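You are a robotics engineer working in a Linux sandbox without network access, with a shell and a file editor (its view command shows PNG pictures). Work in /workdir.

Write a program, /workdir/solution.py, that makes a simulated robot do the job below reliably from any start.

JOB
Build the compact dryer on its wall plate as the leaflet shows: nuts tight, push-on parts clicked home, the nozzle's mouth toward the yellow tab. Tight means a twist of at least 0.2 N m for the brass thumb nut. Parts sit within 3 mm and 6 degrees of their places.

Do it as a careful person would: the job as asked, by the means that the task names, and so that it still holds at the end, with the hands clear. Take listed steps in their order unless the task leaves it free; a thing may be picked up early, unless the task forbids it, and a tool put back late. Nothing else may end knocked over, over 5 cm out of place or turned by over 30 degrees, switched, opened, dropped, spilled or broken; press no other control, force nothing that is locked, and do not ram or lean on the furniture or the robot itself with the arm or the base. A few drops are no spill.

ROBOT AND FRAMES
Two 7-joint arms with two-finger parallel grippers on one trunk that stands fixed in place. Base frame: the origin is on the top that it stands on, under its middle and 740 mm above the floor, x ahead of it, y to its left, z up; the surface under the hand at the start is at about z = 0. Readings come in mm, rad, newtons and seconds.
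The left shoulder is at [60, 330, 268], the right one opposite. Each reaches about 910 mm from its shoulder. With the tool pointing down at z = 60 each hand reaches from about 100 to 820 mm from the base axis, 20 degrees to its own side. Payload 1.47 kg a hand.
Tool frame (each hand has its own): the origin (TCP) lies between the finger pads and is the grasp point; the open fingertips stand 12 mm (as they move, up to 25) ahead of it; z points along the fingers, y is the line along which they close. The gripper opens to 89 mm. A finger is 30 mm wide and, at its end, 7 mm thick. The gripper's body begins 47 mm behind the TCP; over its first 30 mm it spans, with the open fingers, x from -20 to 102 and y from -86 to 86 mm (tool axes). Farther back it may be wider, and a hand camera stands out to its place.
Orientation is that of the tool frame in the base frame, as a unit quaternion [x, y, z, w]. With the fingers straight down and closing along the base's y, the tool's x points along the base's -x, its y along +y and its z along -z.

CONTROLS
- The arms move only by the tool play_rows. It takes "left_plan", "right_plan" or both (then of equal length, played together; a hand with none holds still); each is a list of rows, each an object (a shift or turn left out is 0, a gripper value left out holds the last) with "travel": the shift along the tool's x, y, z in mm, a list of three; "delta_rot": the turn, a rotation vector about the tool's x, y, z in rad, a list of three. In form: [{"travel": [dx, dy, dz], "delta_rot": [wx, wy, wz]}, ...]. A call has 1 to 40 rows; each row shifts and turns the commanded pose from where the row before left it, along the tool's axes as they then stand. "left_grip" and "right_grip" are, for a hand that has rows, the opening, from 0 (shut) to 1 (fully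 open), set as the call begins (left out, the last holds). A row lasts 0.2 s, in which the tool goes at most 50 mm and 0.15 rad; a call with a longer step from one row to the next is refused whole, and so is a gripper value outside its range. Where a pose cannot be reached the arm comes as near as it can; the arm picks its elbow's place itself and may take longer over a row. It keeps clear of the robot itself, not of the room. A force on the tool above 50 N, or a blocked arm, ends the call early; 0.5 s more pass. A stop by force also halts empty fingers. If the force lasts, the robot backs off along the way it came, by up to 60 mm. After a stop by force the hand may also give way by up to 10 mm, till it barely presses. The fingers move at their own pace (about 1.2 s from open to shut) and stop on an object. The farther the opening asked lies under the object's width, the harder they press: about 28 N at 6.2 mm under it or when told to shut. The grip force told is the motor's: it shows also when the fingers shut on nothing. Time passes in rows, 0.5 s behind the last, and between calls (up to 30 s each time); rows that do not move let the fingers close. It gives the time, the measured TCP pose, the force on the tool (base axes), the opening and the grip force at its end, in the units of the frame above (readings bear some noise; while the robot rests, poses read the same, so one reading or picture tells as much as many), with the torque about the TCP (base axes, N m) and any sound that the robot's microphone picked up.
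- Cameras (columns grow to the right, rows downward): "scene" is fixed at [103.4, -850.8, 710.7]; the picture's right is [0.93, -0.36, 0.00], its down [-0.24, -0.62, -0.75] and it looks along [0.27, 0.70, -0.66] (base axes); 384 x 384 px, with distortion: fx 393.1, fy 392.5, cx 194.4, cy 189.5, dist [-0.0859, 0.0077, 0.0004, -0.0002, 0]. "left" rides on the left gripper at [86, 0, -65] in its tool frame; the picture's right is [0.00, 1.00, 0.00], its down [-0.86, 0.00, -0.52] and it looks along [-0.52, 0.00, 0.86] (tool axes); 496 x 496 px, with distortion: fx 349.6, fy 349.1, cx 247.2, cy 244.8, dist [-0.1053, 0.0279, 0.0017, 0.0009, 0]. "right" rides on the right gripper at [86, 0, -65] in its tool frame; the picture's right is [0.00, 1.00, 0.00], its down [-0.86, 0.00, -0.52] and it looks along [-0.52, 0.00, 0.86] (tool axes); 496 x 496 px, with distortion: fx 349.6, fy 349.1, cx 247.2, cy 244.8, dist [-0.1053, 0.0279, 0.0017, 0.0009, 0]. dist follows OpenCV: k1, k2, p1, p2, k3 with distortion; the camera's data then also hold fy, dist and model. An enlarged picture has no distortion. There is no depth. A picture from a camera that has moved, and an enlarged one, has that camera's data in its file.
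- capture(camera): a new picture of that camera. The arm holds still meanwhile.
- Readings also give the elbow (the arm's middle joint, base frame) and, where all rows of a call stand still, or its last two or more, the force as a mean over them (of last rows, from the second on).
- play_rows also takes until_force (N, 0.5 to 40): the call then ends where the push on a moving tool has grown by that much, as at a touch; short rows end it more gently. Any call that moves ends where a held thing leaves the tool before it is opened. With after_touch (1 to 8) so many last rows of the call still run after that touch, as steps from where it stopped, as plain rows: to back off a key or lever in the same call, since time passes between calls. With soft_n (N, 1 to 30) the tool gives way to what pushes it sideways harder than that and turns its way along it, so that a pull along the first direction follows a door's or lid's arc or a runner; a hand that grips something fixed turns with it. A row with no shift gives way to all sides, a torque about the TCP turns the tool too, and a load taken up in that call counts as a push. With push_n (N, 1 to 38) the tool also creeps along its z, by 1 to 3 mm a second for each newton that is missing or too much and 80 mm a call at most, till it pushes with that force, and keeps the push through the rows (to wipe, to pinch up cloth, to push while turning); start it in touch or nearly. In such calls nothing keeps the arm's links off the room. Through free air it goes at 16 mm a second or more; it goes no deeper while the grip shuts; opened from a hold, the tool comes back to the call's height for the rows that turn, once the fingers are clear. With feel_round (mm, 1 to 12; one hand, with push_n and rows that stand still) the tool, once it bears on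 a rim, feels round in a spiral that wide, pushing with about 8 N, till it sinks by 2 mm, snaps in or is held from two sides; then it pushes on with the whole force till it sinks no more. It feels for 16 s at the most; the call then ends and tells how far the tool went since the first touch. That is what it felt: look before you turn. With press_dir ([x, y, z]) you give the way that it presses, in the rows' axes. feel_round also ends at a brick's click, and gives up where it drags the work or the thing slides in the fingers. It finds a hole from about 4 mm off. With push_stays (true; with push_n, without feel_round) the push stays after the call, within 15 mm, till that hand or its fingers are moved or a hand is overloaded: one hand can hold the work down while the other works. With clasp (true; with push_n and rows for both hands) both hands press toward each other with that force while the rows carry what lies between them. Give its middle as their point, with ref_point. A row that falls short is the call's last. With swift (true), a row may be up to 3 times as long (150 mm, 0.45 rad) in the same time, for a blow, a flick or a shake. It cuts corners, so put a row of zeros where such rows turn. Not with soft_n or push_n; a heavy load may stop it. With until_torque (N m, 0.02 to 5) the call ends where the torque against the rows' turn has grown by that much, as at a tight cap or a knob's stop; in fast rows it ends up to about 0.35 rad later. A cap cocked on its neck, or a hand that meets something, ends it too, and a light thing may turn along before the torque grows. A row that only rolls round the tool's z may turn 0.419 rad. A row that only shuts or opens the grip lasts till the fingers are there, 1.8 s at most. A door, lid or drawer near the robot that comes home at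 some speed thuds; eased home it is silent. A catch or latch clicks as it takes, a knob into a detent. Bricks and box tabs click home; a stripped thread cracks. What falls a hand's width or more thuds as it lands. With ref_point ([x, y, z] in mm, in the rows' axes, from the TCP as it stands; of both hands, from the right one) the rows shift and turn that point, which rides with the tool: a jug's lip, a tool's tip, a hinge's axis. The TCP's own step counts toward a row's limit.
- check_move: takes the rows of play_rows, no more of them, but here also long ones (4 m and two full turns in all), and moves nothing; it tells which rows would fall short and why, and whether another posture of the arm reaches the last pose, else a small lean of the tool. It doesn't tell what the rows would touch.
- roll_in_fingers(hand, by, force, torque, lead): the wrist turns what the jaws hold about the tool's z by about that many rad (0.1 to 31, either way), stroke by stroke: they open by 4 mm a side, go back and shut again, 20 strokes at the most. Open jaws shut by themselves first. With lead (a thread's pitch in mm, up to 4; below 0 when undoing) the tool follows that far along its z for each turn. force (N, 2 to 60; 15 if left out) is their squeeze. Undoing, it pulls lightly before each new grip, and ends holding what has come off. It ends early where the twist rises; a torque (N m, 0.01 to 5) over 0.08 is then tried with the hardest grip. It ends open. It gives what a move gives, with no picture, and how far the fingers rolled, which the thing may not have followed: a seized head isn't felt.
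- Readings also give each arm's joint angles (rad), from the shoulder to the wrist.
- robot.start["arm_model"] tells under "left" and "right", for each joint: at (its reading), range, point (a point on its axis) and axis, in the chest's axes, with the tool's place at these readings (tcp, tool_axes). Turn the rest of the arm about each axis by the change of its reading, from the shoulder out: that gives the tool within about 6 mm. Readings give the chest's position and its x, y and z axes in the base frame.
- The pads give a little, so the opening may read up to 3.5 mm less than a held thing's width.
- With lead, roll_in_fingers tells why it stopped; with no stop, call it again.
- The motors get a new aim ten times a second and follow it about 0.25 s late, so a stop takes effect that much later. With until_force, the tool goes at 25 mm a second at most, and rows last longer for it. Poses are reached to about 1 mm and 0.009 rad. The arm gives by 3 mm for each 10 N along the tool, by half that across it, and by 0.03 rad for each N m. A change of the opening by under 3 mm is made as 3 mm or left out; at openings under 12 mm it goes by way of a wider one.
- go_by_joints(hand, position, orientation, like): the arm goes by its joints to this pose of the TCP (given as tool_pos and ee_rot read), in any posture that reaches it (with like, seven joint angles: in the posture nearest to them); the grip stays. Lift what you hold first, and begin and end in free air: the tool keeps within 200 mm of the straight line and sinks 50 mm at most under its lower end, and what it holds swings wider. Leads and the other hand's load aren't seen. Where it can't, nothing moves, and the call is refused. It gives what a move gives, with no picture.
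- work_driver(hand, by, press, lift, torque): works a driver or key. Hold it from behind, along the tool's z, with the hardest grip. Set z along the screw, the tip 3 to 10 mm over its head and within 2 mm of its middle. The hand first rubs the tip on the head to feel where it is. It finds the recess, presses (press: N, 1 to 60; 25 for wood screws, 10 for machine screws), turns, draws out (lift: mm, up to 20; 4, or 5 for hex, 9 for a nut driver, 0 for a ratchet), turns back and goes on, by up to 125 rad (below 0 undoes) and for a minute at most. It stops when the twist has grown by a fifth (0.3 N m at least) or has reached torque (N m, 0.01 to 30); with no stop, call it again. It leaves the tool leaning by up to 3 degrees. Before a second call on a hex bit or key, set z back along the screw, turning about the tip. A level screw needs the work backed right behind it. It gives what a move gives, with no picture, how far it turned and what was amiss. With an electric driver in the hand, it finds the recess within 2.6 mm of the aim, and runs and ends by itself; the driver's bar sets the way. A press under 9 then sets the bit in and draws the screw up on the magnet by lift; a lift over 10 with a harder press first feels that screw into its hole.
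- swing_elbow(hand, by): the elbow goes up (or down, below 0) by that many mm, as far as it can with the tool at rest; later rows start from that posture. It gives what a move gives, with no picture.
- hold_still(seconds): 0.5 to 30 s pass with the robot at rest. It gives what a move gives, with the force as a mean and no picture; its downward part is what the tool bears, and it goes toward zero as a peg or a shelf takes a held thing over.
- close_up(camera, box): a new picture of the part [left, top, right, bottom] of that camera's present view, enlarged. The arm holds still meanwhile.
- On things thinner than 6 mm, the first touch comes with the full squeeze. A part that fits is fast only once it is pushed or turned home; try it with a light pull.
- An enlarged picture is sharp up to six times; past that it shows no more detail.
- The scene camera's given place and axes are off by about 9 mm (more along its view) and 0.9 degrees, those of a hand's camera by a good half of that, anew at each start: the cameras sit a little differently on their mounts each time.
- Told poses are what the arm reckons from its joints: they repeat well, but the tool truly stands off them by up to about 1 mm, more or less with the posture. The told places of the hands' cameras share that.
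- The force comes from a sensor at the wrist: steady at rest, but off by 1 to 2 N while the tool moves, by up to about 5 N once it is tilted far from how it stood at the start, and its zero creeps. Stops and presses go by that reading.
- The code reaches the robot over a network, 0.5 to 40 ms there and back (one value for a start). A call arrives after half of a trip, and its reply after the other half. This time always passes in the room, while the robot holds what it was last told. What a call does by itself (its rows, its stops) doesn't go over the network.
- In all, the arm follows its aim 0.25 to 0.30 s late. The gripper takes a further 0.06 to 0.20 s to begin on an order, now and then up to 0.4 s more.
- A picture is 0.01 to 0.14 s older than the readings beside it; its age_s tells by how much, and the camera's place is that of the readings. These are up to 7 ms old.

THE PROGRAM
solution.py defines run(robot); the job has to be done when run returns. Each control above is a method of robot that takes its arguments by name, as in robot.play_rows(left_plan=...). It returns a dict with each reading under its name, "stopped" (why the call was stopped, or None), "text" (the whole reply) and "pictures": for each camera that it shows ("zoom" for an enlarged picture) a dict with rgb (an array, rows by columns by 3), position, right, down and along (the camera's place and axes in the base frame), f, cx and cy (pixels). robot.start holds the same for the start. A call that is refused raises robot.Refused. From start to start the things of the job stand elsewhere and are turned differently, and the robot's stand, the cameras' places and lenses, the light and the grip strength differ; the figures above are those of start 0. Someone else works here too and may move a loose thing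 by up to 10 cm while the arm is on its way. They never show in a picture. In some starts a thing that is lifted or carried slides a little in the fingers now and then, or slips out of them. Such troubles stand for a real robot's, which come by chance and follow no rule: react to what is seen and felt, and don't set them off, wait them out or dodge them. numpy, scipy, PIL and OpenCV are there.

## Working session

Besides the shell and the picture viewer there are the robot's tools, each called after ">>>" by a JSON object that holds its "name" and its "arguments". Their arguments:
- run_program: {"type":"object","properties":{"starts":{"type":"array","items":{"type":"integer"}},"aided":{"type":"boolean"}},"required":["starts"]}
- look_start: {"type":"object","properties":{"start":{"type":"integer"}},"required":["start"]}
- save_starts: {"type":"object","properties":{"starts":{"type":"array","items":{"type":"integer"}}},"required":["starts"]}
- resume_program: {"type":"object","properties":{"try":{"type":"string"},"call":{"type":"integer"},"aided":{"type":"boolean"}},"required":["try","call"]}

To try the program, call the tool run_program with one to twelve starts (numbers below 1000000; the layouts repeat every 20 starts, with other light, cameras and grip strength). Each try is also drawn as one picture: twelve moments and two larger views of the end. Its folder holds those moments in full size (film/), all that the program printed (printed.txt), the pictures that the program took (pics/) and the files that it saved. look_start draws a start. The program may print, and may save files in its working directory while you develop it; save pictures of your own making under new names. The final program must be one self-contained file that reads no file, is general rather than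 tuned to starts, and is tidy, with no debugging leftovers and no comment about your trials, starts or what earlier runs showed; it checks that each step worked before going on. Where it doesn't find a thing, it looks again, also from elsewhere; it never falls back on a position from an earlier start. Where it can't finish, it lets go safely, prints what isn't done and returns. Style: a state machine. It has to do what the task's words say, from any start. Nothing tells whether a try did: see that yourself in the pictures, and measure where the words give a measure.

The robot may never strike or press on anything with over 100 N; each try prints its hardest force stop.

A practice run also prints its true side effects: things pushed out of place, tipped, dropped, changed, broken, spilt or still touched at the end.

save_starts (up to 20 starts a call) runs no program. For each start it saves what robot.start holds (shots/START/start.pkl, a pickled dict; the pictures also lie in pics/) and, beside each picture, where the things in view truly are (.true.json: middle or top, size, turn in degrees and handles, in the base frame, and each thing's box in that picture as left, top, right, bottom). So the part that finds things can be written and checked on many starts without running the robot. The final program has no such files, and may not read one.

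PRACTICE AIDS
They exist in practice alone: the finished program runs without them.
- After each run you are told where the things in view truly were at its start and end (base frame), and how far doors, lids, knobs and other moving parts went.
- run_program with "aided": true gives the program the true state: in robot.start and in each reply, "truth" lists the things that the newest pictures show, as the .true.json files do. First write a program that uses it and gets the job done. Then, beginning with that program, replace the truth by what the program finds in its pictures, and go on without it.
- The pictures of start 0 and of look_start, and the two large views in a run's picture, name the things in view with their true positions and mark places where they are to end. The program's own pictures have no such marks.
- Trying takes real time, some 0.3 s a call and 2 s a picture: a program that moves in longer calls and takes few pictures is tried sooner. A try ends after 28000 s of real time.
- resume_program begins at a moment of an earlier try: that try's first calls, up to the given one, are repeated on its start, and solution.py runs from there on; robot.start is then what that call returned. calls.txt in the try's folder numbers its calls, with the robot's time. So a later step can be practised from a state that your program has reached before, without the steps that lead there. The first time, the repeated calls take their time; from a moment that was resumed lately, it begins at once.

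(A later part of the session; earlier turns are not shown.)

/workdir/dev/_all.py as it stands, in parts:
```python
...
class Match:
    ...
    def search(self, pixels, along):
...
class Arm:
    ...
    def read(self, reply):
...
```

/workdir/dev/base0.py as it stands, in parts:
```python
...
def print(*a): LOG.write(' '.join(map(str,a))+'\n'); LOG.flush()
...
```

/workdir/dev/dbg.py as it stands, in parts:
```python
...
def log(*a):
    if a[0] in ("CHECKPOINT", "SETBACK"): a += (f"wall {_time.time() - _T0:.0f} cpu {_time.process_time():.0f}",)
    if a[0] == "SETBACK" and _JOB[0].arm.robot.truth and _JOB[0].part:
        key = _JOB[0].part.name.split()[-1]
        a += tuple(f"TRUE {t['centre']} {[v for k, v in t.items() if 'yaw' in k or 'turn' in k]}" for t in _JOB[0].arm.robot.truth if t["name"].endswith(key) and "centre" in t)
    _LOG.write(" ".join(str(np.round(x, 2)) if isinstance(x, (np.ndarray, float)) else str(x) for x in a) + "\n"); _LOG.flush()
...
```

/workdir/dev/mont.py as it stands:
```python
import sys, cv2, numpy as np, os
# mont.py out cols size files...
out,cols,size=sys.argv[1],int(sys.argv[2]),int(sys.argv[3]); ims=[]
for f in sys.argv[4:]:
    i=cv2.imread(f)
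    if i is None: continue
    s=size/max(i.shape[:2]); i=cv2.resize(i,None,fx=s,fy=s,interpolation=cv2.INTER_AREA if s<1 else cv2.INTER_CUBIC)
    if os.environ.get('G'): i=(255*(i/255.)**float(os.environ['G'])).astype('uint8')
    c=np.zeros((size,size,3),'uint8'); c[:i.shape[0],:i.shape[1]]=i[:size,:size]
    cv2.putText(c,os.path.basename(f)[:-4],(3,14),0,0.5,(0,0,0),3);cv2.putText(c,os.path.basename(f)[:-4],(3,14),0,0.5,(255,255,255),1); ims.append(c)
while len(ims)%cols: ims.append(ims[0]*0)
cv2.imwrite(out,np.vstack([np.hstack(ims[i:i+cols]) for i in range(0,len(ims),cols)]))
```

```bash
cd /workdir; for d in runs/038_*; do echo == $d; grep "SETBACK\|DROPPING\|CHECKPOINT\|^drag" $d/log.txt | grep -v "on purpose" | sed 's/the commanded pose.*one//' | cut -c1-130 | awk '/^CHECKPOINT/{printf "[ck %s] ",$2;next}{print}' | head -45; done
```

```text
== runs/038_start103
[ck 87] [ck 146] [ck 184] [ck 249] DROPPING motor 7 30 [ 443.69 -473.58  157.59]
[ck 320] DROPPING capacitor 16 24 [350.95 -46.15 155.45]
[ck 402] DROPPING fan 25 27 [351.29  12.94 141.43]
SETBACK the fingers did not close on the fan wall 534 cpu 183 TRUE [377.0, -14.0, 36.0] [25.0]
SETBACK the right arm did not get there: stopped in row 12 (right hand): the force on the tool passed its limit at 50 N (the readi
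SETBACK the left arm did not get there: stopped in row 11 (left hand): the force on the tool passed its limit at 70 N (the reading
SETBACK the left arm did not get there: it fell short wall 731 cpu 259 TRUE [341.0, -241.0, 56.0] [68.0]
SETBACK the right arm did not get there: stopped in row 10 (right hand): the force on the tool passed its limit at 50 N (the readi
SETBACK the plate is not where it was wall 928 cpu 334 TRUE [357.0, 17.0, 91.0] [63.0]
SETBACK the plate was not found wall 998 cpu 347 TRUE [280.0, 177.0, 11.0] [122.0]
SETBACK the plate was not found wall 1070 cpu 359 TRUE [280.0, 177.0, 11.0] [122.0]
SETBACK the plate was not found wall 1141 cpu 371 TRUE [280.0, 177.0, 11.0] [122.0]
SETBACK the plate was not found wall 1216 cpu 384 TRUE [280.0, 177.0, 11.0] [122.0]
SETBACK the plate was not found wall 1286 cpu 396 TRUE [280.0, 177.0, 11.0] [122.0]
SETBACK the plate was not found wall 1364 cpu 408 TRUE [280.0, 177.0, 11.0] [122.0]
SETBACK the plate was not found wall 1437 cpu 420 TRUE [280.0, 177.0, 11.0] [122.0]
SETBACK the plate was not found wall 1505 cpu 433 TRUE [280.0, 177.0, 11.0] [122.0]
== runs/038_start105
[ck 100] SETBACK the right arm did not get there: stopped in row 13 (right hand): the held thing left the tool;  wall 101 cpu 36 TRUE [252.
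[ck 168] [ck 233] [ck 310] SETBACK the left arm did not get there: stopped in row 5 (left hand): the held thing left the tool;  wall 295 cpu 86 TRUE [79.0, -
DROPPING motor 8 21 [ 118.47 -117.91   93.09]
SETBACK the motor is not where it was wall 363 cpu 110 TRUE [69.0, -152.0, 27.0] [-144.0]
[ck 445] DROPPING capacitor 6 8 [356.23 -47.63  88.41]
[ck 528] DROPPING fan 19 20 [401.21  61.79 115.77]
[ck 605] DROPPING fan housing 5 20 [ 463.43 -248.93  160.98]
[ck 648] SETBACK the left arm did not get there: it fell short wall 719 cpu 237 TRUE [174.0, -206.0, 73.0] [67.0] TRUE [440.0, -353.0, 10.0
SETBACK the left hand can't rise wall 726 cpu 237 TRUE [174.0, -207.0, 10.0] [67.0] TRUE [440.0, -353.0, 10.0] [36.0]
SETBACK the left hand can't rise wall 727 cpu 237 TRUE [174.0, -207.0, 10.0] [67.0] TRUE [440.0, -353.0, 10.0] [36.0]
SETBACK the left hand can't rise wall 727 cpu 237 TRUE [174.0, -207.0, 10.0] [67.0] TRUE [440.0, -353.0, 10.0] [36.0]
SETBACK the left hand can't rise wall 728 cpu 237 TRUE [174.0, -207.0, 10.0] [67.0] TRUE [440.0, -353.0, 10.0] [36.0]
SETBACK the left hand can't rise wall 729 cpu 237 TRUE [174.0, -207.0, 10.0] [67.0] TRUE [440.0, -353.0, 10.0] [36.0]
SETBACK the left hand can't rise wall 729 cpu 237 TRUE [174.0, -207.0, 10.0] [67.0] TRUE [440.0, -353.0, 10.0] [36.0]
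SETBACK the left hand can't rise wall 730 cpu 237 TRUE [174.0, -207.0, 10.0] [67.0] TRUE [440.0, -353.0, 10.0] [36.0]
SETBACK the left hand can't rise wall 731 cpu 237 TRUE [174.0, -207.0, 10.0] [67.0] TRUE [440.0, -353.0, 10.0] [36.0]
SETBACK the left hand can't rise wall 731 cpu 237 TRUE [174.0, -207.0, 10.0] [67.0] TRUE [440.0, -353.0, 10.0] [36.0]
SETBACK the left hand can't rise wall 732 cpu 237 TRUE [174.0, -207.0, 10.0] [67.0] TRUE [440.0, -353.0, 10.0] [36.0]
SETBACK the left hand can't rise wall 732 cpu 237 TRUE [174.0, -207.0, 10.0] [67.0] TRUE [440.0, -353.0, 10.0] [36.0]
SETBACK the left hand can't rise wall 733 cpu 237 TRUE [174.0, -207.0, 10.0] [67.0] TRUE [440.0, -353.0, 10.0] [36.0]
SETBACK the left hand can't rise wall 734 cpu 237 TRUE [174.0, -207.0, 10.0] [67.0] TRUE [440.0, -353.0, 10.0] [36.0]
SETBACK the left hand can't rise wall 734 cpu 237 TRUE [174.0, -207.0, 10.0] [67.0] TRUE [440.0, -353.0, 10.0] [36.0]
SETBACK the left hand can't rise wall 735 cpu 237 TRUE [174.0, -207.0, 10.0] [67.0] TRUE [440.0, -353.0, 10.0] [36.0]
SETBACK the left hand can't rise wall 735 cpu 237 TRUE [174.0, -207.0, 10.0] [67.0] TRUE [440.0, -353.0, 10.0] [36.0]
SETBACK the left hand can't rise wall 736 cpu 237 TRUE [174.0, -207.0, 10.0] [67.0] TRUE [440.0, -353.0, 10.0] [36.0]
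SETBACK the left hand can't rise wall 737 cpu 237 TRUE [174.0, -207.0, 10.0] [67.0] TRUE [440.0, -353.0, 10.0] [36.0]
SETBACK the left hand can't rise wall 738 cpu 237 TRUE [174.0, -207.0, 10.0] [67.0] TRUE [440.0, -353.0, 10.0] [36.0]
SETBACK the left hand can't rise wall 738 cpu 237 TRUE [174.0, -207.0, 10.0] [67.0] TRUE [440.0, -353.0, 10.0] [36.0]
SETBACK the left hand can't rise wall 739 cpu 237 TRUE [174.0, -207.0, 10.0] [67.0] TRUE [440.0, -353.0, 10.0] [36.0]
SETBACK the left hand can't rise wall 740 cpu 237 TRUE [174.0, -207.0, 10.0] [67.0] TRUE [440.0, -353.0, 10.0] [36.0]
SETBACK the left hand can't rise wall 740 cpu 237 TRUE [174.0, -207.0, 10.0] [67.0] TRUE [440.0, -353.0, 10.0] [36.0]
== runs/038_start110
[ck 96] SETBACK the fuse carrier has moved wall 78 cpu 23 TRUE [371.0, 255.0, 7.0] [109.0]
SETBACK the fuse carrier is not where it was wall 89 cpu 26 TRUE [371.0, 255.0, 7.0] [109.0]
SETBACK the fuse carrier is not where it was wall 116 cpu 35 TRUE [421.0, 260.0, 7.0] [79.0]
SETBACK the fuse carrier is not where it was wall 323 cpu 170 TRUE [421.0, 260.0, 7.0] [79.0]
[ck 331] [ck 382] [ck 438] DROPPING motor 18 28 [363.95  17.17 121.27]
[ck 580] DROPPING capacitor 8 10 [331.05   6.91  87.39]
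[ck 748] DROPPING fan 25 31 [432.2  19.  139.8]
[ck 879] DROPPING fan housing 16 27 [486.   -93.44 160.47]
[ck 1018] DROPPING thumb nut 12 14 [350.57  80.38 108.23]
SETBACK no hand reaches the thumb nut wall 1954 cpu 905 TRUE [378.0, 39.0, 15.0] [36.0] TRUE [220.0, -121.0, 10.0] [-24.0]
SETBACK no hand reaches the thumb nut wall 2043 cpu 957 TRUE [378.0, 39.0, 15.0] [36.0] TRUE [220.0, -121.0, 10.0] [-24.0]
SETBACK no hand reaches the thumb nut wall 2124 cpu 1008 TRUE [378.0, 39.0, 15.0] [36.0] TRUE [220.0, -121.0, 10.0] [-24.0]
SETBACK no hand reaches the thumb nut wall 2208 cpu 1059 TRUE [378.0, 39.0, 15.0] [36.0] TRUE [220.0, -121.0, 10.0] [-24.0]
SETBACK no hand reaches the thumb nut wall 2290 cpu 1105 TRUE [378.0, 39.0, 15.0] [36.0] TRUE [220.0, -121.0, 10.0] [-24.0]
SETBACK no hand reaches the thumb nut wall 2372 cpu 1155 TRUE [378.0, 39.0, 15.0] [36.0] TRUE [220.0, -121.0, 10.0] [-24.0]
SETBACK no hand reaches the thumb nut wall 2459 cpu 1206 TRUE [378.0, 39.0, 15.0] [36.0] TRUE [220.0, -121.0, 10.0] [-24.0]
SETBACK no hand reaches the thumb nut wall 2544 cpu 1256 TRUE [378.0, 39.0, 15.0] [36.0] TRUE [220.0, -121.0, 10.0] [-24.0]
SETBACK no hand reaches the thumb nut wall 2631 cpu 1309 TRUE [378.0, 39.0, 15.0] [36.0] TRUE [220.0, -121.0, 10.0] [-24.0]
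SETBACK no hand reaches the thumb nut wall 2717 cpu 1360 TRUE [378.0, 39.0, 15.0] [36.0] TRUE [220.0, -121.0, 10.0] [-24.0]
SETBACK no hand reaches the thumb nut wall 2801 cpu 1410 TRUE [378.0, 39.0, 15.0] [36.0] TRUE [220.0, -121.0, 10.0] [-24.0]
SETBACK no hand reaches the thumb nut wall 2883 cpu 1460 TRUE [378.0, 39.0, 15.0] [36.0] TRUE [220.0, -121.0, 10.0] [-24.0]
== runs/038_start116
[ck 139] [ck 186] [ck 236] [ck 322] DROPPING motor 12 14 [370.82 113.53  88.22]
[ck 463] DROPPING capacitor 11 17 [330.64 -77.79  87.76]
[ck 558] DROPPING fan 10 18 [383.87 -24.11 140.92]
[ck 630] SETBACK the right arm did not get there: stopped in row 8 (right hand): the held thing left the tool;  wall 634 cpu 200 TRUE [480.
DROPPING fan housing 7 20 [ 479.63 -147.88  159.02]
SETBACK the fan housing is not where it was wall 1142 cpu 482 TRUE [444.0, -113.0, 45.0] [-128.0]
[ck 887] DROPPING thumb nut 18 22 [416.9  -36.46 106.5 ]
SETBACK the fingers met something on their way down wall 1381 cpu 578 TRUE [539.0, -108.0, 12.0] [158.0] TRUE [229.0, -68.0, 10.0]
[ck 1073] DROPPING thumb nut 15 21 [342.43 103.42 113.29]
SETBACK the left arm did not get there: stopped in row 5 (left hand): the held thing left the tool;  wall 1841 cpu 730 TRUE [311.0
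DROPPING heater 9 32 [353.53 224.71 149.67]
DROPPING button cap 9 27 [452.84 165.24 104.91]
SETBACK no hand reaches the thumb nut wall 2054 cpu 846 TRUE [392.0, 54.0, 80.0] [-11.0] TRUE [343.0, 165.0, 18.0] [69.0]
SETBACK no hand reaches the thumb nut wall 2135 cpu 894 TRUE [392.0, 54.0, 80.0] [-11.0] TRUE [343.0, 165.0, 18.0] [69.0]
SETBACK no hand reaches the thumb nut wall 2220 cpu 943 TRUE [392.0, 54.0, 80.0] [-11.0] TRUE [343.0, 165.0, 18.0] [69.0]
SETBACK the left arm did not get there: stopped in row 5 (left hand): the held thing left the tool;  wall 2364 cpu 994 TRUE [392.0
SETBACK the thumb nut is not where it was wall 2403 cpu 1000 TRUE [392.0, 54.0, 80.0] [-11.0] TRUE [248.0, -129.0, 11.0] [-91.0]
[ck 1510] SETBACK the fingers met something on their way down wall 2661 cpu 1026 TRUE [266.0, 635.0, 20.0] [105.0]
SETBACK the fingers met something on their way down wall 2675 cpu 1030 TRUE [266.0, 635.0, 20.0] [105.0]
SETBACK the fingers met something on their way down wall 2696 cpu 1040 TRUE [266.0, 635.0, 20.0] [105.0]
[ck 1611] DROPPING air filter 28 29 [396.91 108.92 138.21]
[ck 1744] DROPPING cover 4 19 [492.14 431.72 159.89]
[ck 1793] SETBACK the button cap is not where it was wall 3068 cpu 1141 TRUE [334.0, -230.0, 10.0] [-37.0]
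[ck 1845] DROPPING nozzle 18 20 [287.02 101.86 160.47]
SETBACK the nozzle was not found wall 3392 cpu 1280 TRUE [225.0, 107.0, 29.0] [-158.0]
SETBACK the nozzle was not found wall 3717 cpu 1439 TRUE [225.0, 107.0, 29.0] [-158.0]
[ck 2340] 
```

```bash
cd /workdir; awk '/CHECKPOINT 648/{f=1} f' runs/038_start105/log.txt | grep -v "^  ov\|miss\|shows\|hold " | cut -c1-330 | head -32
```

```text
CHECKPOINT 648 wall 683 cpu 222
STATE choose fan housing
  #650 t1060.9 play r plan=12 [532.0, -204.1, 240.2] F [0.2, 0.6, 0.0] w 88.8 e524 J[-1.5 -0.5  1.6  1.9  0.5  1.3 -0.4] 
  #651 t1063.9 play r plan=12 [491.7, -479.4, 339.0] F [0.2, 1.4, 0.0] w 88.8 e544 J[-1.9 -0.4  1.3  1.8  0.4  1.5 -0.3] 
  #652 t1064.6 play r plan=1 [493.6, -478.4, 338.6] F [0.0, 1.1, -0.3] w 88.8 e544 J[-1.9 -0.4  1.3  1.8  0.4  1.5 -0.3] 
  #653 t1067.4 play r plan=11 [336.1, -658.6, 431.3] F [0.2, 1.5, -0.2] w 88.8 e558 J[-2.1 -0.3  1.1  1.6  0.2  1.7 -0.2] 
  #654 t1069.6 go_b r  [336.6, -659.5, 429.6] F [0.0, 1.1, 0.2] w 88.8 e565 
  #656 t1072.6 play l plan=12 [501.2, 455.8, 340.4] F [-0.1, 0.2, 0.0] w 88.3 e565 
  #657 t1075.5 play l plan=11 [528.5, 201.8, 256.3] F [0.1, 0.1, 0.0] w 88.3 e564 
  #658 t1078.3 play l plan=11 [413.6, -41.5, 173.5] F [0.3, -0.3, 0.3] w 88.3 e555 
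  #659 t1079.0 play l plan=1 [414.8, -41.2, 175.8] F [0.4, -0.1, 0.1] w 88.3 e556 
  #660 t1081.8 play l plan=11 [177.1, -199.0, 94.2] F [0.5, -0.4, 0.5] w 88.3 e528 
transfer thumb nut left False 24.8 50.8 pick [-78.93 558.47  31.6  -37.52  -0.21  -0.28] put [-69.03 498.11  31.6    0.46   0.    -0.35] [ 240. -140.    0.]
STATE inspect thumb nut
inspect evidence 55.49 28.51 (np.float64(0.5721130812074638), np.float64(0.5802435701042441))
inspect 1.82 0.0
STATE grasp thumb nut
  #662 t1083.7 play l plan=1 grip=0.57 [173.4, -207.6, 69.8] F [0.5, -0.3, 0.2] w 50.4 e515 
  #663 t1086.4 play l plan=11 until_force=6 [167.0, -220.3, 32.3] F [0.7, -0.2, 0.3] w 50.4 e494 
grasp off 0.88 [-0.09 -0.04 -0.37]
  #665 t1088.2 play l plan=2 grip=0.14 [166.9, -220.1, 31.9] F [0.7, -0.3, 0.3] w 24.8 e494 
STATE carry thumb nut
  #667 t1089.8 play l plan=8 [176.4, -201.1, 94.7] F [0.7, -0.2, -0.2] w 24.8 e527 left hand out of reach, approached as far as the arm can: row 5 (row 5: the arm would meet the other arm; short by 4.0 mm and 0.0 rad)
SETBACK the left arm did not get there: it fell short wall 719 cpu 237 TRUE [174.0, -206.0, 73.0] [67.0] TRUE [440.0, -353.0, 10.0] [36.0]
STATE recover thumb nut
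  #668 t1090.8 play l plan=2 grip=0.14 [176.6, -201.2, 94.4] F [0.7, -0.3, -0.2] w 24.8 e527 
STATE put_back thumb nut
  #669 check: left hand would fall short: row 1, 2, 3, 4, 5, 8 (row 1: the arm would meet the other arm; short by 13.0 mm and 0.0 rad; another posture of the arm reaches the last pose)
  #670 check: left hand would fall short: row 1, 2, 3, 4 (row 1: the arm would meet the other arm; short by 13.0 mm and 0.0 rad; another posture of the arm reaches the last pose)
  #671 check: left hand would fall short: row 1, 2, 3, 4, 5 (row 1: the arm would meet the other arm; short by 13.0 mm and 0.0 rad; another posture of the arm reaches the last pose)
  #672 check: left hand would fall short: row 1, 2, 3, 4, 5 (row 1: the arm would meet the other arm; short by 13.0 mm and 0.0 rad; another posture of the arm reaches the last pose)
  #673 check: left hand would fall short: row 1, 2, 3, 4 (row 1: the arm would meet the other arm; short by 13.0 mm and 0.0 rad; another posture of the arm reaches the last pose)
```

```bash
cd /workdir; awk '/DROPPING fan 25/{f=1} f' runs/038_start103/log.txt | grep -v "miss\|hold \|check:" | awk '/^HUNT/{f=1} f' | grep -v "play . plan=[0-9]* \[.*w 88" | cut -c1-250 | head -48
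```

```text
HUNT 97 fan [315.74  -9.01  25.  ] 125 3 TRUE [[374.0, -16.0, 36.0]]
hunted fan 0.99 [374.48 -14.57  36.73] [ 0.45 -0.84  0.3 ] False
  ov098
  ov099
  ov100
  #455 t711.0 swin r by=68.8 [377.3, -36.3, 217.3] F [0.3, -0.9, -0.3] w 88.8 e559 
HUNT 101 fan [374.48 -14.57  36.73] 20 3 TRUE [[374.0, -16.0, 36.0]]
hunted fan 0.89 [374.4  -14.91  37.46] [ 0.45 -0.84  0.3 ] False
  ov102
  ov103
  ov104
STATE choose fan
transfer fan right False 55.64 81.64 pick [ 44.71 437.77  63.58  80.58   0.3   -0.31] put [ 28.66 350.45  37.29  38.88  -0.38   0.48] [ 361.18 -177.13    8.02]
STATE inspect fan
inspect 0.66 0.25
  ov105
shows fan 1.06 0.7 0.99 [374.78 -15.34  37.07] 0.3
STATE grasp fan
  #465 t749.2 play r plan=1 grip=0.92 [371.2, -39.1, 99.7] F [0.9, -1.2, -0.1] w 82.0 e563 
  #466 t751.9 play r plan=11 until_force=6 [371.7, -22.1, 63.6] F [1.1, -0.8, 0.1] w 82.0 e553 
shows fan 1.08 0.74 0.89 [374.7  -15.42  37.54] 0.3
grasp off 0.74 [-0.27 -0.35 -0.26]
  #468 t757.9 play r plan=2 grip=0.49 [368.8, -24.6, 63.3] F [-5.1, -5.8, 3.5] w 64.8 e554 
SETBACK the fingers did not close on the fan wall 534 cpu 183 TRUE [377.0, -14.0, 36.0] [25.0]
STATE recover fan
STATE back_off fan
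  #470 t759.0 play r plan=3 [371.0, -49.6, 122.9] F [1.2, -0.7, 0.2] w 44.0 e565 
STATE survey fan
  #472 t761.1 play r plan=8 [358.2, -46.4, 281.8] F [0.9, -0.4, -0.2] w 44.0 e535 
  #473 t763.1 play r plan=7 [347.0, -44.4, 420.9] F [0.8, -0.8, 0.2] w 44.0 e502 
  #474 t764.6 play r plan=2 grip=1.0 [347.1, -44.1, 420.4] F [0.8, -0.8, 0.1] w 88.8 e501 
base 0.78 [8.17 2.55 0.24] 3.01 [323.32  -6.24   0.24]
  ov106
  ov107
  ov108
HUNT 109 fan [315.16  -8.8   25.  ] 125 3 TRUE [[382.0, -12.0, 35.0]]
hunted fan 0.96 [381.92 -10.95  35.25] [ 0.28 -0.94  0.2 ] False
  ov110
  ov111
  ov112
  #493 t808.2 swin r by=64.58 [385.0, -33.5, 215.6] F [0.2, -0.8, -0.1] w 88.8 e560 
HUNT 113 fan [381.92 -10.95  35.25] 20 3 TRUE [[382.0, -12.0, 35.0]]
hunted fan 0.89 [381.77 -11.22  36.42] [ 0.28 -0.94  0.2 ] False
  ov114
  ov115
  ov116
STATE choose fan
transfer fan right False 56.0 82.0 pick [ 43.46 447.71  47.42  63.41   0.55  -0.27] put [ 24.45 376.48  29.04  39.77  -0.39   0.47] [ 400.67 -178.62    3.99]
```

```bash
cd /workdir; awk '/HUNT 113/{f=1} f' runs/038_start103/log.txt | grep -v "miss\|hold \|check:" | cut -c1-330 | sed -n 8,42p; python3 dev/mont.py pics/a.png 4 400 runs/038_start103/ov/{102,103,104,105,114,115,116,117}_*.jpg
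```

```text
transfer fan right False 56.0 82.0 pick [ 43.46 447.71  47.42  63.41   0.55  -0.27] put [ 24.45 376.48  29.04  39.77  -0.39   0.47] [ 400.67 -178.62    3.99]
STATE inspect fan
inspect 0.98 0.21
  ov117
shows fan 1.11 0.76 0.91 [382.51 -11.59  35.92] 0.2
STATE grasp fan
  #503 t845.2 play r plan=1 grip=0.92 [391.6, -44.0, 79.9] F [1.4, -0.8, 0.5] w 82.0 e550 
  #504 t847.7 play r plan=10 until_force=6 [384.7, -21.9, 46.9] F [1.5, -1.0, 0.6] w 82.0 e537 
shows fan 1.06 0.71 0.96 [382.62 -11.72  35.99] 0.2
grasp off 0.71 [-0.67  0.89 -0.63]
  #506 t853.6 play r plan=2 grip=0.49 [383.0, -23.1, 47.6] F [-4.7, -4.9, 3.6] w 58.0 e539 
STATE carry fan
  #508 t857.2 play r plan=13 [402.8, -99.7, 165.7] F [-0.6, -0.5, -11.5] w 55.2 e563 
  #509 t860.0 play r plan=12 [409.4, -167.5, 127.6] F [-1.7, -0.3, -2.0] w 54.5 e530 heard: thud, thud | stops so far: 1, the hardest at 50 N | stopped in row 12 (right hand): the force on the tool passed its limit at 50 N (the readings are from after the stop); the commanded pose is now the measured one
SETBACK the right arm did not get there: stopped in row 12 (right hand): the force on the tool passed its limit at 50 N (the readings are from after the stop); the commanded pose is now the measured one wall 636 cpu 234 TRUE [403.0, -180.0, 121.0] [-11.0]
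STATE recover fan
  #510 t861.0 play r plan=2 grip=0.49 [409.1, -167.6, 127.2] F [-1.7, -0.5, -1.4] w 54.5 e530 stops so far: 1, the hardest at 50 N
STATE put_back fan
  #512 t863.8 play r plan=11 [406.6, -169.5, 48.1] F [-0.3, 2.3, 10.6] w 54.0 e487 stops so far: 1, the hardest at 50 N
  #513 t864.5 play r plan=1 [406.4, -169.6, 48.0] F [3.0, 5.7, 10.3] w 54.0 e488 stops so far: 1, the hardest at 50 N
STATE set_down fan
SLIPPED
  ov118
  #515 t866.1 play r plan=3 [381.4, -223.8, 48.7] F [-2.6, 0.4, 6.3] w 54.0 e469 stops so far: 1, the hardest at 50 N
  #516 t867.0 play r plan=1 [383.8, -220.3, 52.2] F [-2.5, -0.7, -1.2] w 54.0 e469 stops so far: 1, the hardest at 50 N
  #517 t868.4 play r plan=14 until_force=2.5 [383.2, -220.2, 48.7] F [-2.9, -0.4, -0.1] w 54.0 e468 stops so far: 1, the hardest at 50 N | stopped in row 5 (right hand): FORCE
  #518 t870.0 play r plan=2 grip=0.81 [383.5, -220.6, 48.7] F [-1.0, -2.2, -0.7] w 71.3 e468 stops so far: 1, the hardest at 50 N
  #519 t871.1 play r plan=3 [407.0, -170.8, 82.1] F [-2.7, -0.1, -1.0] w 71.5 e455 stops so far: 1, the hardest at 50 N
STATE survey fan
STATE choose fan
  #521 t873.6 play r plan=8 [403.1, -175.4, 101.4] F [-1.6, -0.7, -1.0] w 71.5 e537 stops so far: 1, the hardest at 50 N
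  #522 t875.7 play r plan=8 [399.4, -180.4, 90.8] F [-0.4, -0.6, -0.6] w 71.5 e564 stops so far: 1, the hardest at 50 N
transfer fan right True 56 82 pick [ 23.81 371.53  25.29  -5.1    0.    -0.  ] put [ 49.42 457.88  67.56  -1.41  -0.     0.  ] [358.02  17.7   42.27]
STATE inspect fan
inspect evidence 23.24 64.15 (np.float64(21.600763118118113), np.float64(179.99950123930188))
```

View /workdir/pics/a.png

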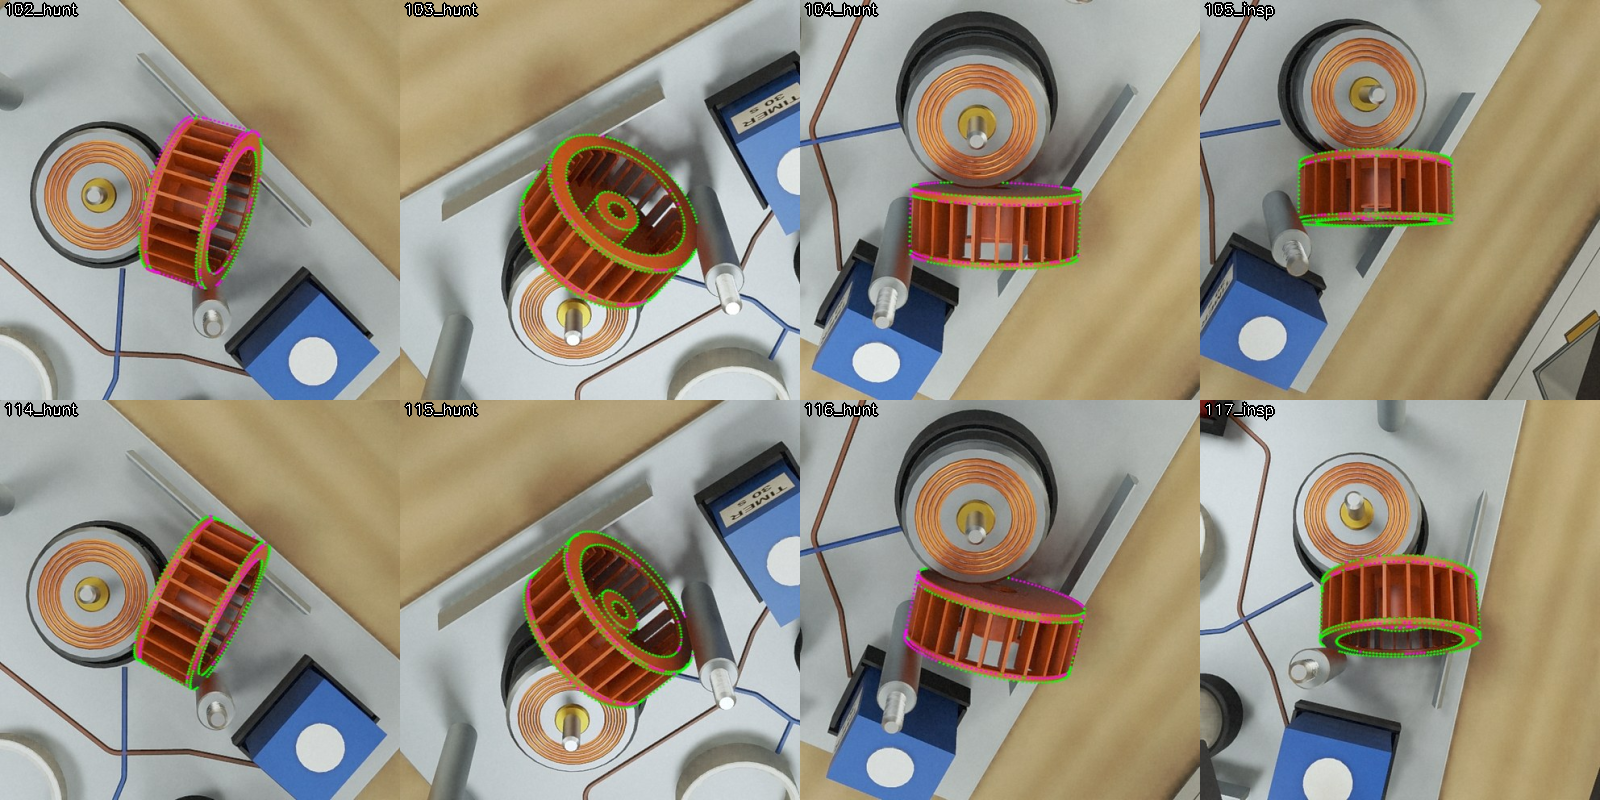

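```bash
cd /workdir; awk '/CHECKPOINT 648/{f=1} f' runs/038_start105/log.txt | grep -v "^  ov\|miss\|shows\|hold " | awk '/STATE put_back/{f=1} f' | grep -v "check:" | cut -c1-290 | head -14; python3 - <<'E'
import glob,re,collections,numpy as np
W=collections.defaultdict(list)
for r in sorted(glob.glob('/workdir/runs/027*')):
    L=open(r+'/log.txt').read().split('\n')
    for i,l in enumerate(L):
        if l.startswith('STATE align'):
            for k in range(i-1,i-6,-1):
                m=re.search(r' F \[([^\]]*)\]',L[k])
                if m: W[l[12:]].append(float(m[1].split(',')[2])); break
print({k:round(float(np.median(v)),1) for k,v in W.items()})
E
```

```text
STATE put_back thumb nut
  #680 t1095.6 play l plan=18 until_force=2.5 [176.7, -202.6, 32.1] F [0.7, 0.0, 0.5] w 24.8 e500 stopped in row 18 (left hand): FORCE
STATE back_off thumb nut
  #681 t1096.7 play l plan=2 grip=0.37 [176.8, -201.8, 32.0] F [0.6, -0.5, 0.4] w 32.9 e500 
  #683 t1098.1 play l plan=3 [185.5, -181.0, 92.7] F [0.6, -0.4, 0.4] w 32.9 e532 J[ 0.6  0.3  0.7  2.2  0.1  0.4 -0.9] 
STATE survey thumb nut
  #684 t1098.8 play l plan=7 [186.6, -181.5, 107.9] F [0.6, -0.3, 0.2] w 32.9 e537 J[ 0.5  0.3  0.7  2.2  0.1  0.4 -0.9] left hand out of reach, approached as far as the arm can: row 1 (row 1: the arm would meet the other arm; short by 15.0 mm and 0.0 rad)
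SETBACK the left hand can't rise wall 726 cpu 237 TRUE [174.0, -207.0, 10.0] [67.0] TRUE [440.0, -353.0, 10.0] [36.0]
STATE recover thumb nut
STATE back_off thumb nut
STATE survey thumb nut
  #689 t1099.7 play l plan=7 [186.6, -181.6, 107.8] F [0.7, -0.2, 0.3] w 32.9 e537 J[ 0.5  0.3  0.7  2.2  0.1  0.4 -0.9] left hand out of reach, approached as far as the arm can: row 1 (row 1: the arm would meet the other arm; short by 27.0 mm and 0.0 rad)
SETBACK the left hand can't rise wall 727 cpu 237 TRUE [174.0, -207.0, 10.0] [67.0] TRUE [440.0, -353.0, 10.0] [36.0]
STATE recover thumb nut
{'fuse carrier': -0.2, 'terminal block': -0.1, 'timer': -0.4, 'motor': -2.9, 'capacitor': -0.5, 'fan': -0.3, 'fan housing': -0.8, 'thumb nut': -0.5, 'heater': -0.3, 'air filter': -0.2, 'cover': -3.0, 'button cap': -0.1, 'nozzle': -0.3}
```

```bash
cd /workdir; awk '/DROPPING thumb nut 12/{f=1} f' runs/038_start110/log.txt | grep "HUNT\|hunted\|^  ov" | head -12 | tr '\n' ' ' | cut -c1-600; echo; sed -n '/CHECKPOINT 96/,/CHECKPOINT 331/p' runs/038_start110/log.txt | grep "HUNT\|hunted\|^  ov\|shows\|SETBACK\|transfer\|grasp off\|^inspect" | cut -c1-150 | head -50
```

```text
  ov256   ov257   ov258 HUNT 259 thumb nut [364.48  90.83  25.  ] 125 3 TRUE [[378.0, 39.0, 15.0], [337.0, -73.0, 10.0]] hunted thumb nut 0.78 [377.13  40.08  16.06] [0.35 0.82 0.46] False   ov260   ov261   ov262 HUNT 263 thumb nut [377.13  40.08  16.06] 20 3 TRUE [[378.0, 39.0, 15.0], [337.0, -73.0, 10.0]] hunted thumb nut 0.89 [376.83  40.39  16.41] [0.36 0.8  0.47] False   ov264   ov265 

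transfer fuse carrier left False 26.0 52.0 pick [-14.58 325.15  31.81 -56.34   0.29   0.19] put [-63.25 492.71  27.11 -91.61  -1.13   0.03] [ 261.34 -
inspect evidence 67.92 68.41 (np.float64(0.038473047606359896), np.float64(0.002002455674954727))
inspect 1.23 0.06
  ov028
shows fuse carrier 1.05 0.92 0.81 [370.65 256.29   7.03] -0.0
shows fuse carrier -0.09 0.0 0.41 [370.65 256.29   7.03] -0.0
  ov029
SETBACK the fuse carrier has moved wall 78 cpu 23 TRUE [371.0, 255.0, 7.0] [109.0]
shows fuse carrier 1.13 0.94 0.98 [370.27 255.43   7.  ] -0.0
  ov030
transfer fuse carrier right False 26.0 52.0 pick [  61.2   653.21   31.98 -132.18    0.45   -0.41] put [ 31.5  440.02  29.56  95.85   0.95   0.1 ] [42
inspect evidence 18.83 40.89 (np.float64(22.19473185397572), np.float64(120.02661742816288))
inspect 15.96 115.99
  ov031
shows fuse carrier 0.75 0.87 0.0 [357.95 276.4   13.  ] -0.0
SETBACK the fuse carrier is not where it was wall 89 cpu 26 TRUE [371.0, 255.0, 7.0] [109.0]
shows fuse carrier 1.13 0.94 0.98 [370.18 255.45   7.  ] -0.0
  ov032
transfer fuse carrier left False 32.0 58.0 pick [-13.31 321.17  29.64  32.33  -0.09   0.15] put [-11.03 369.28  29.63   0.07  -0.     0.17] [423.04 27
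inspect evidence 64.71 65.18 (np.float64(0.0365791795029475), np.float64(0.002242508695003362))
inspect 0.39 0.1
  ov033
shows fuse carrier 1.11 0.93 0.97 [370.38 255.8    7.03] 0.0
shows fuse carrier 1.12 0.94 0.96 [370.92 255.83   8.05] 0.0
grasp off 0.94 [ 0.1   0.12 -0.93]
  ov034
transfer fuse carrier left False 26.0 52.0 pick [-13.15 367.05  31.98 -87.81   0.61   0.02] put [-50.54 527.4   29.56  43.6    0.66  -0.7 ] [420. -80.
inspect evidence 26.47 43.21 (np.float64(7.556590061326626), np.float64(80.03141678899172))
inspect 8.51 79.97
  ov035
shows fuse carrier 0.75 0.86 0.0 [411.83 283.01   7.  ] -0.0
SETBACK the fuse carrier is not where it was wall 116 cpu 35 TRUE [421.0, 260.0, 7.0] [79.0]
  ov036
  ov037
  ov038
HUNT 39 fuse carrier [365.1   91.03  25.  ] 125 3 TRUE [[421.0, 260.0, 7.0]]
hunted fuse carrier 0.44 [355.62  20.42  21.86] [ 0.06 -0.89  0.45] False
  ov040
  ov041
  ov042
HUNT 43 fuse carrier [355.62  20.42  21.86] 20 3 TRUE [[421.0, 260.0, 7.0]]
hunted fuse carrier 0.4 [353.75  19.2   25.91] [ 0.   -0.96  0.29] False
  ov044
  ov045
  ov046
HUNT 47 fuse carrier [420. 260.  25.] 125 3 TRUE [[421.0, 260.0, 7.0]]
hunted fuse carrier 1.03 [420.19 260.54   6.11] [-0.19 -0.98  0.  ] True
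  ov048
  ov049
  ov050
```

```bash
cd /workdir; wc -l src/*.py; cat dev/mk.sh dev/final.sh
```

```text
   229 src/a_geometry.py
   241 src/b_things.py
   153 src/c_vision.py
   282 src/d_search.py
   332 src/e_arm.py
   211 src/f_parts.py
   190 src/g_plan.py
   669 src/h_job.py
  2307 total
#!/bin/bash
# mk.sh [checkpoint.pkl] [extra.py]: development build -> solution.py
cd /workdir; { cat src/[a-y]*.py dev/dbg.py; echo "RESUME = '/workdir/$1'"; [ -n "$2" ] && cat $2; } > solution.py; python3 -m py_compile solution.py
#!/bin/bash
# final build -> solution.py
cd /workdir; cat src/[a-y]*.py | grep -v '#DEV$' > solution.py; python3 -m py_compile solution.py && python3 -m pyflakes solution.py 2>/dev/null; awk 'length>120{print FILENAME": "FNR": "length}' solution.py | wc -l
```

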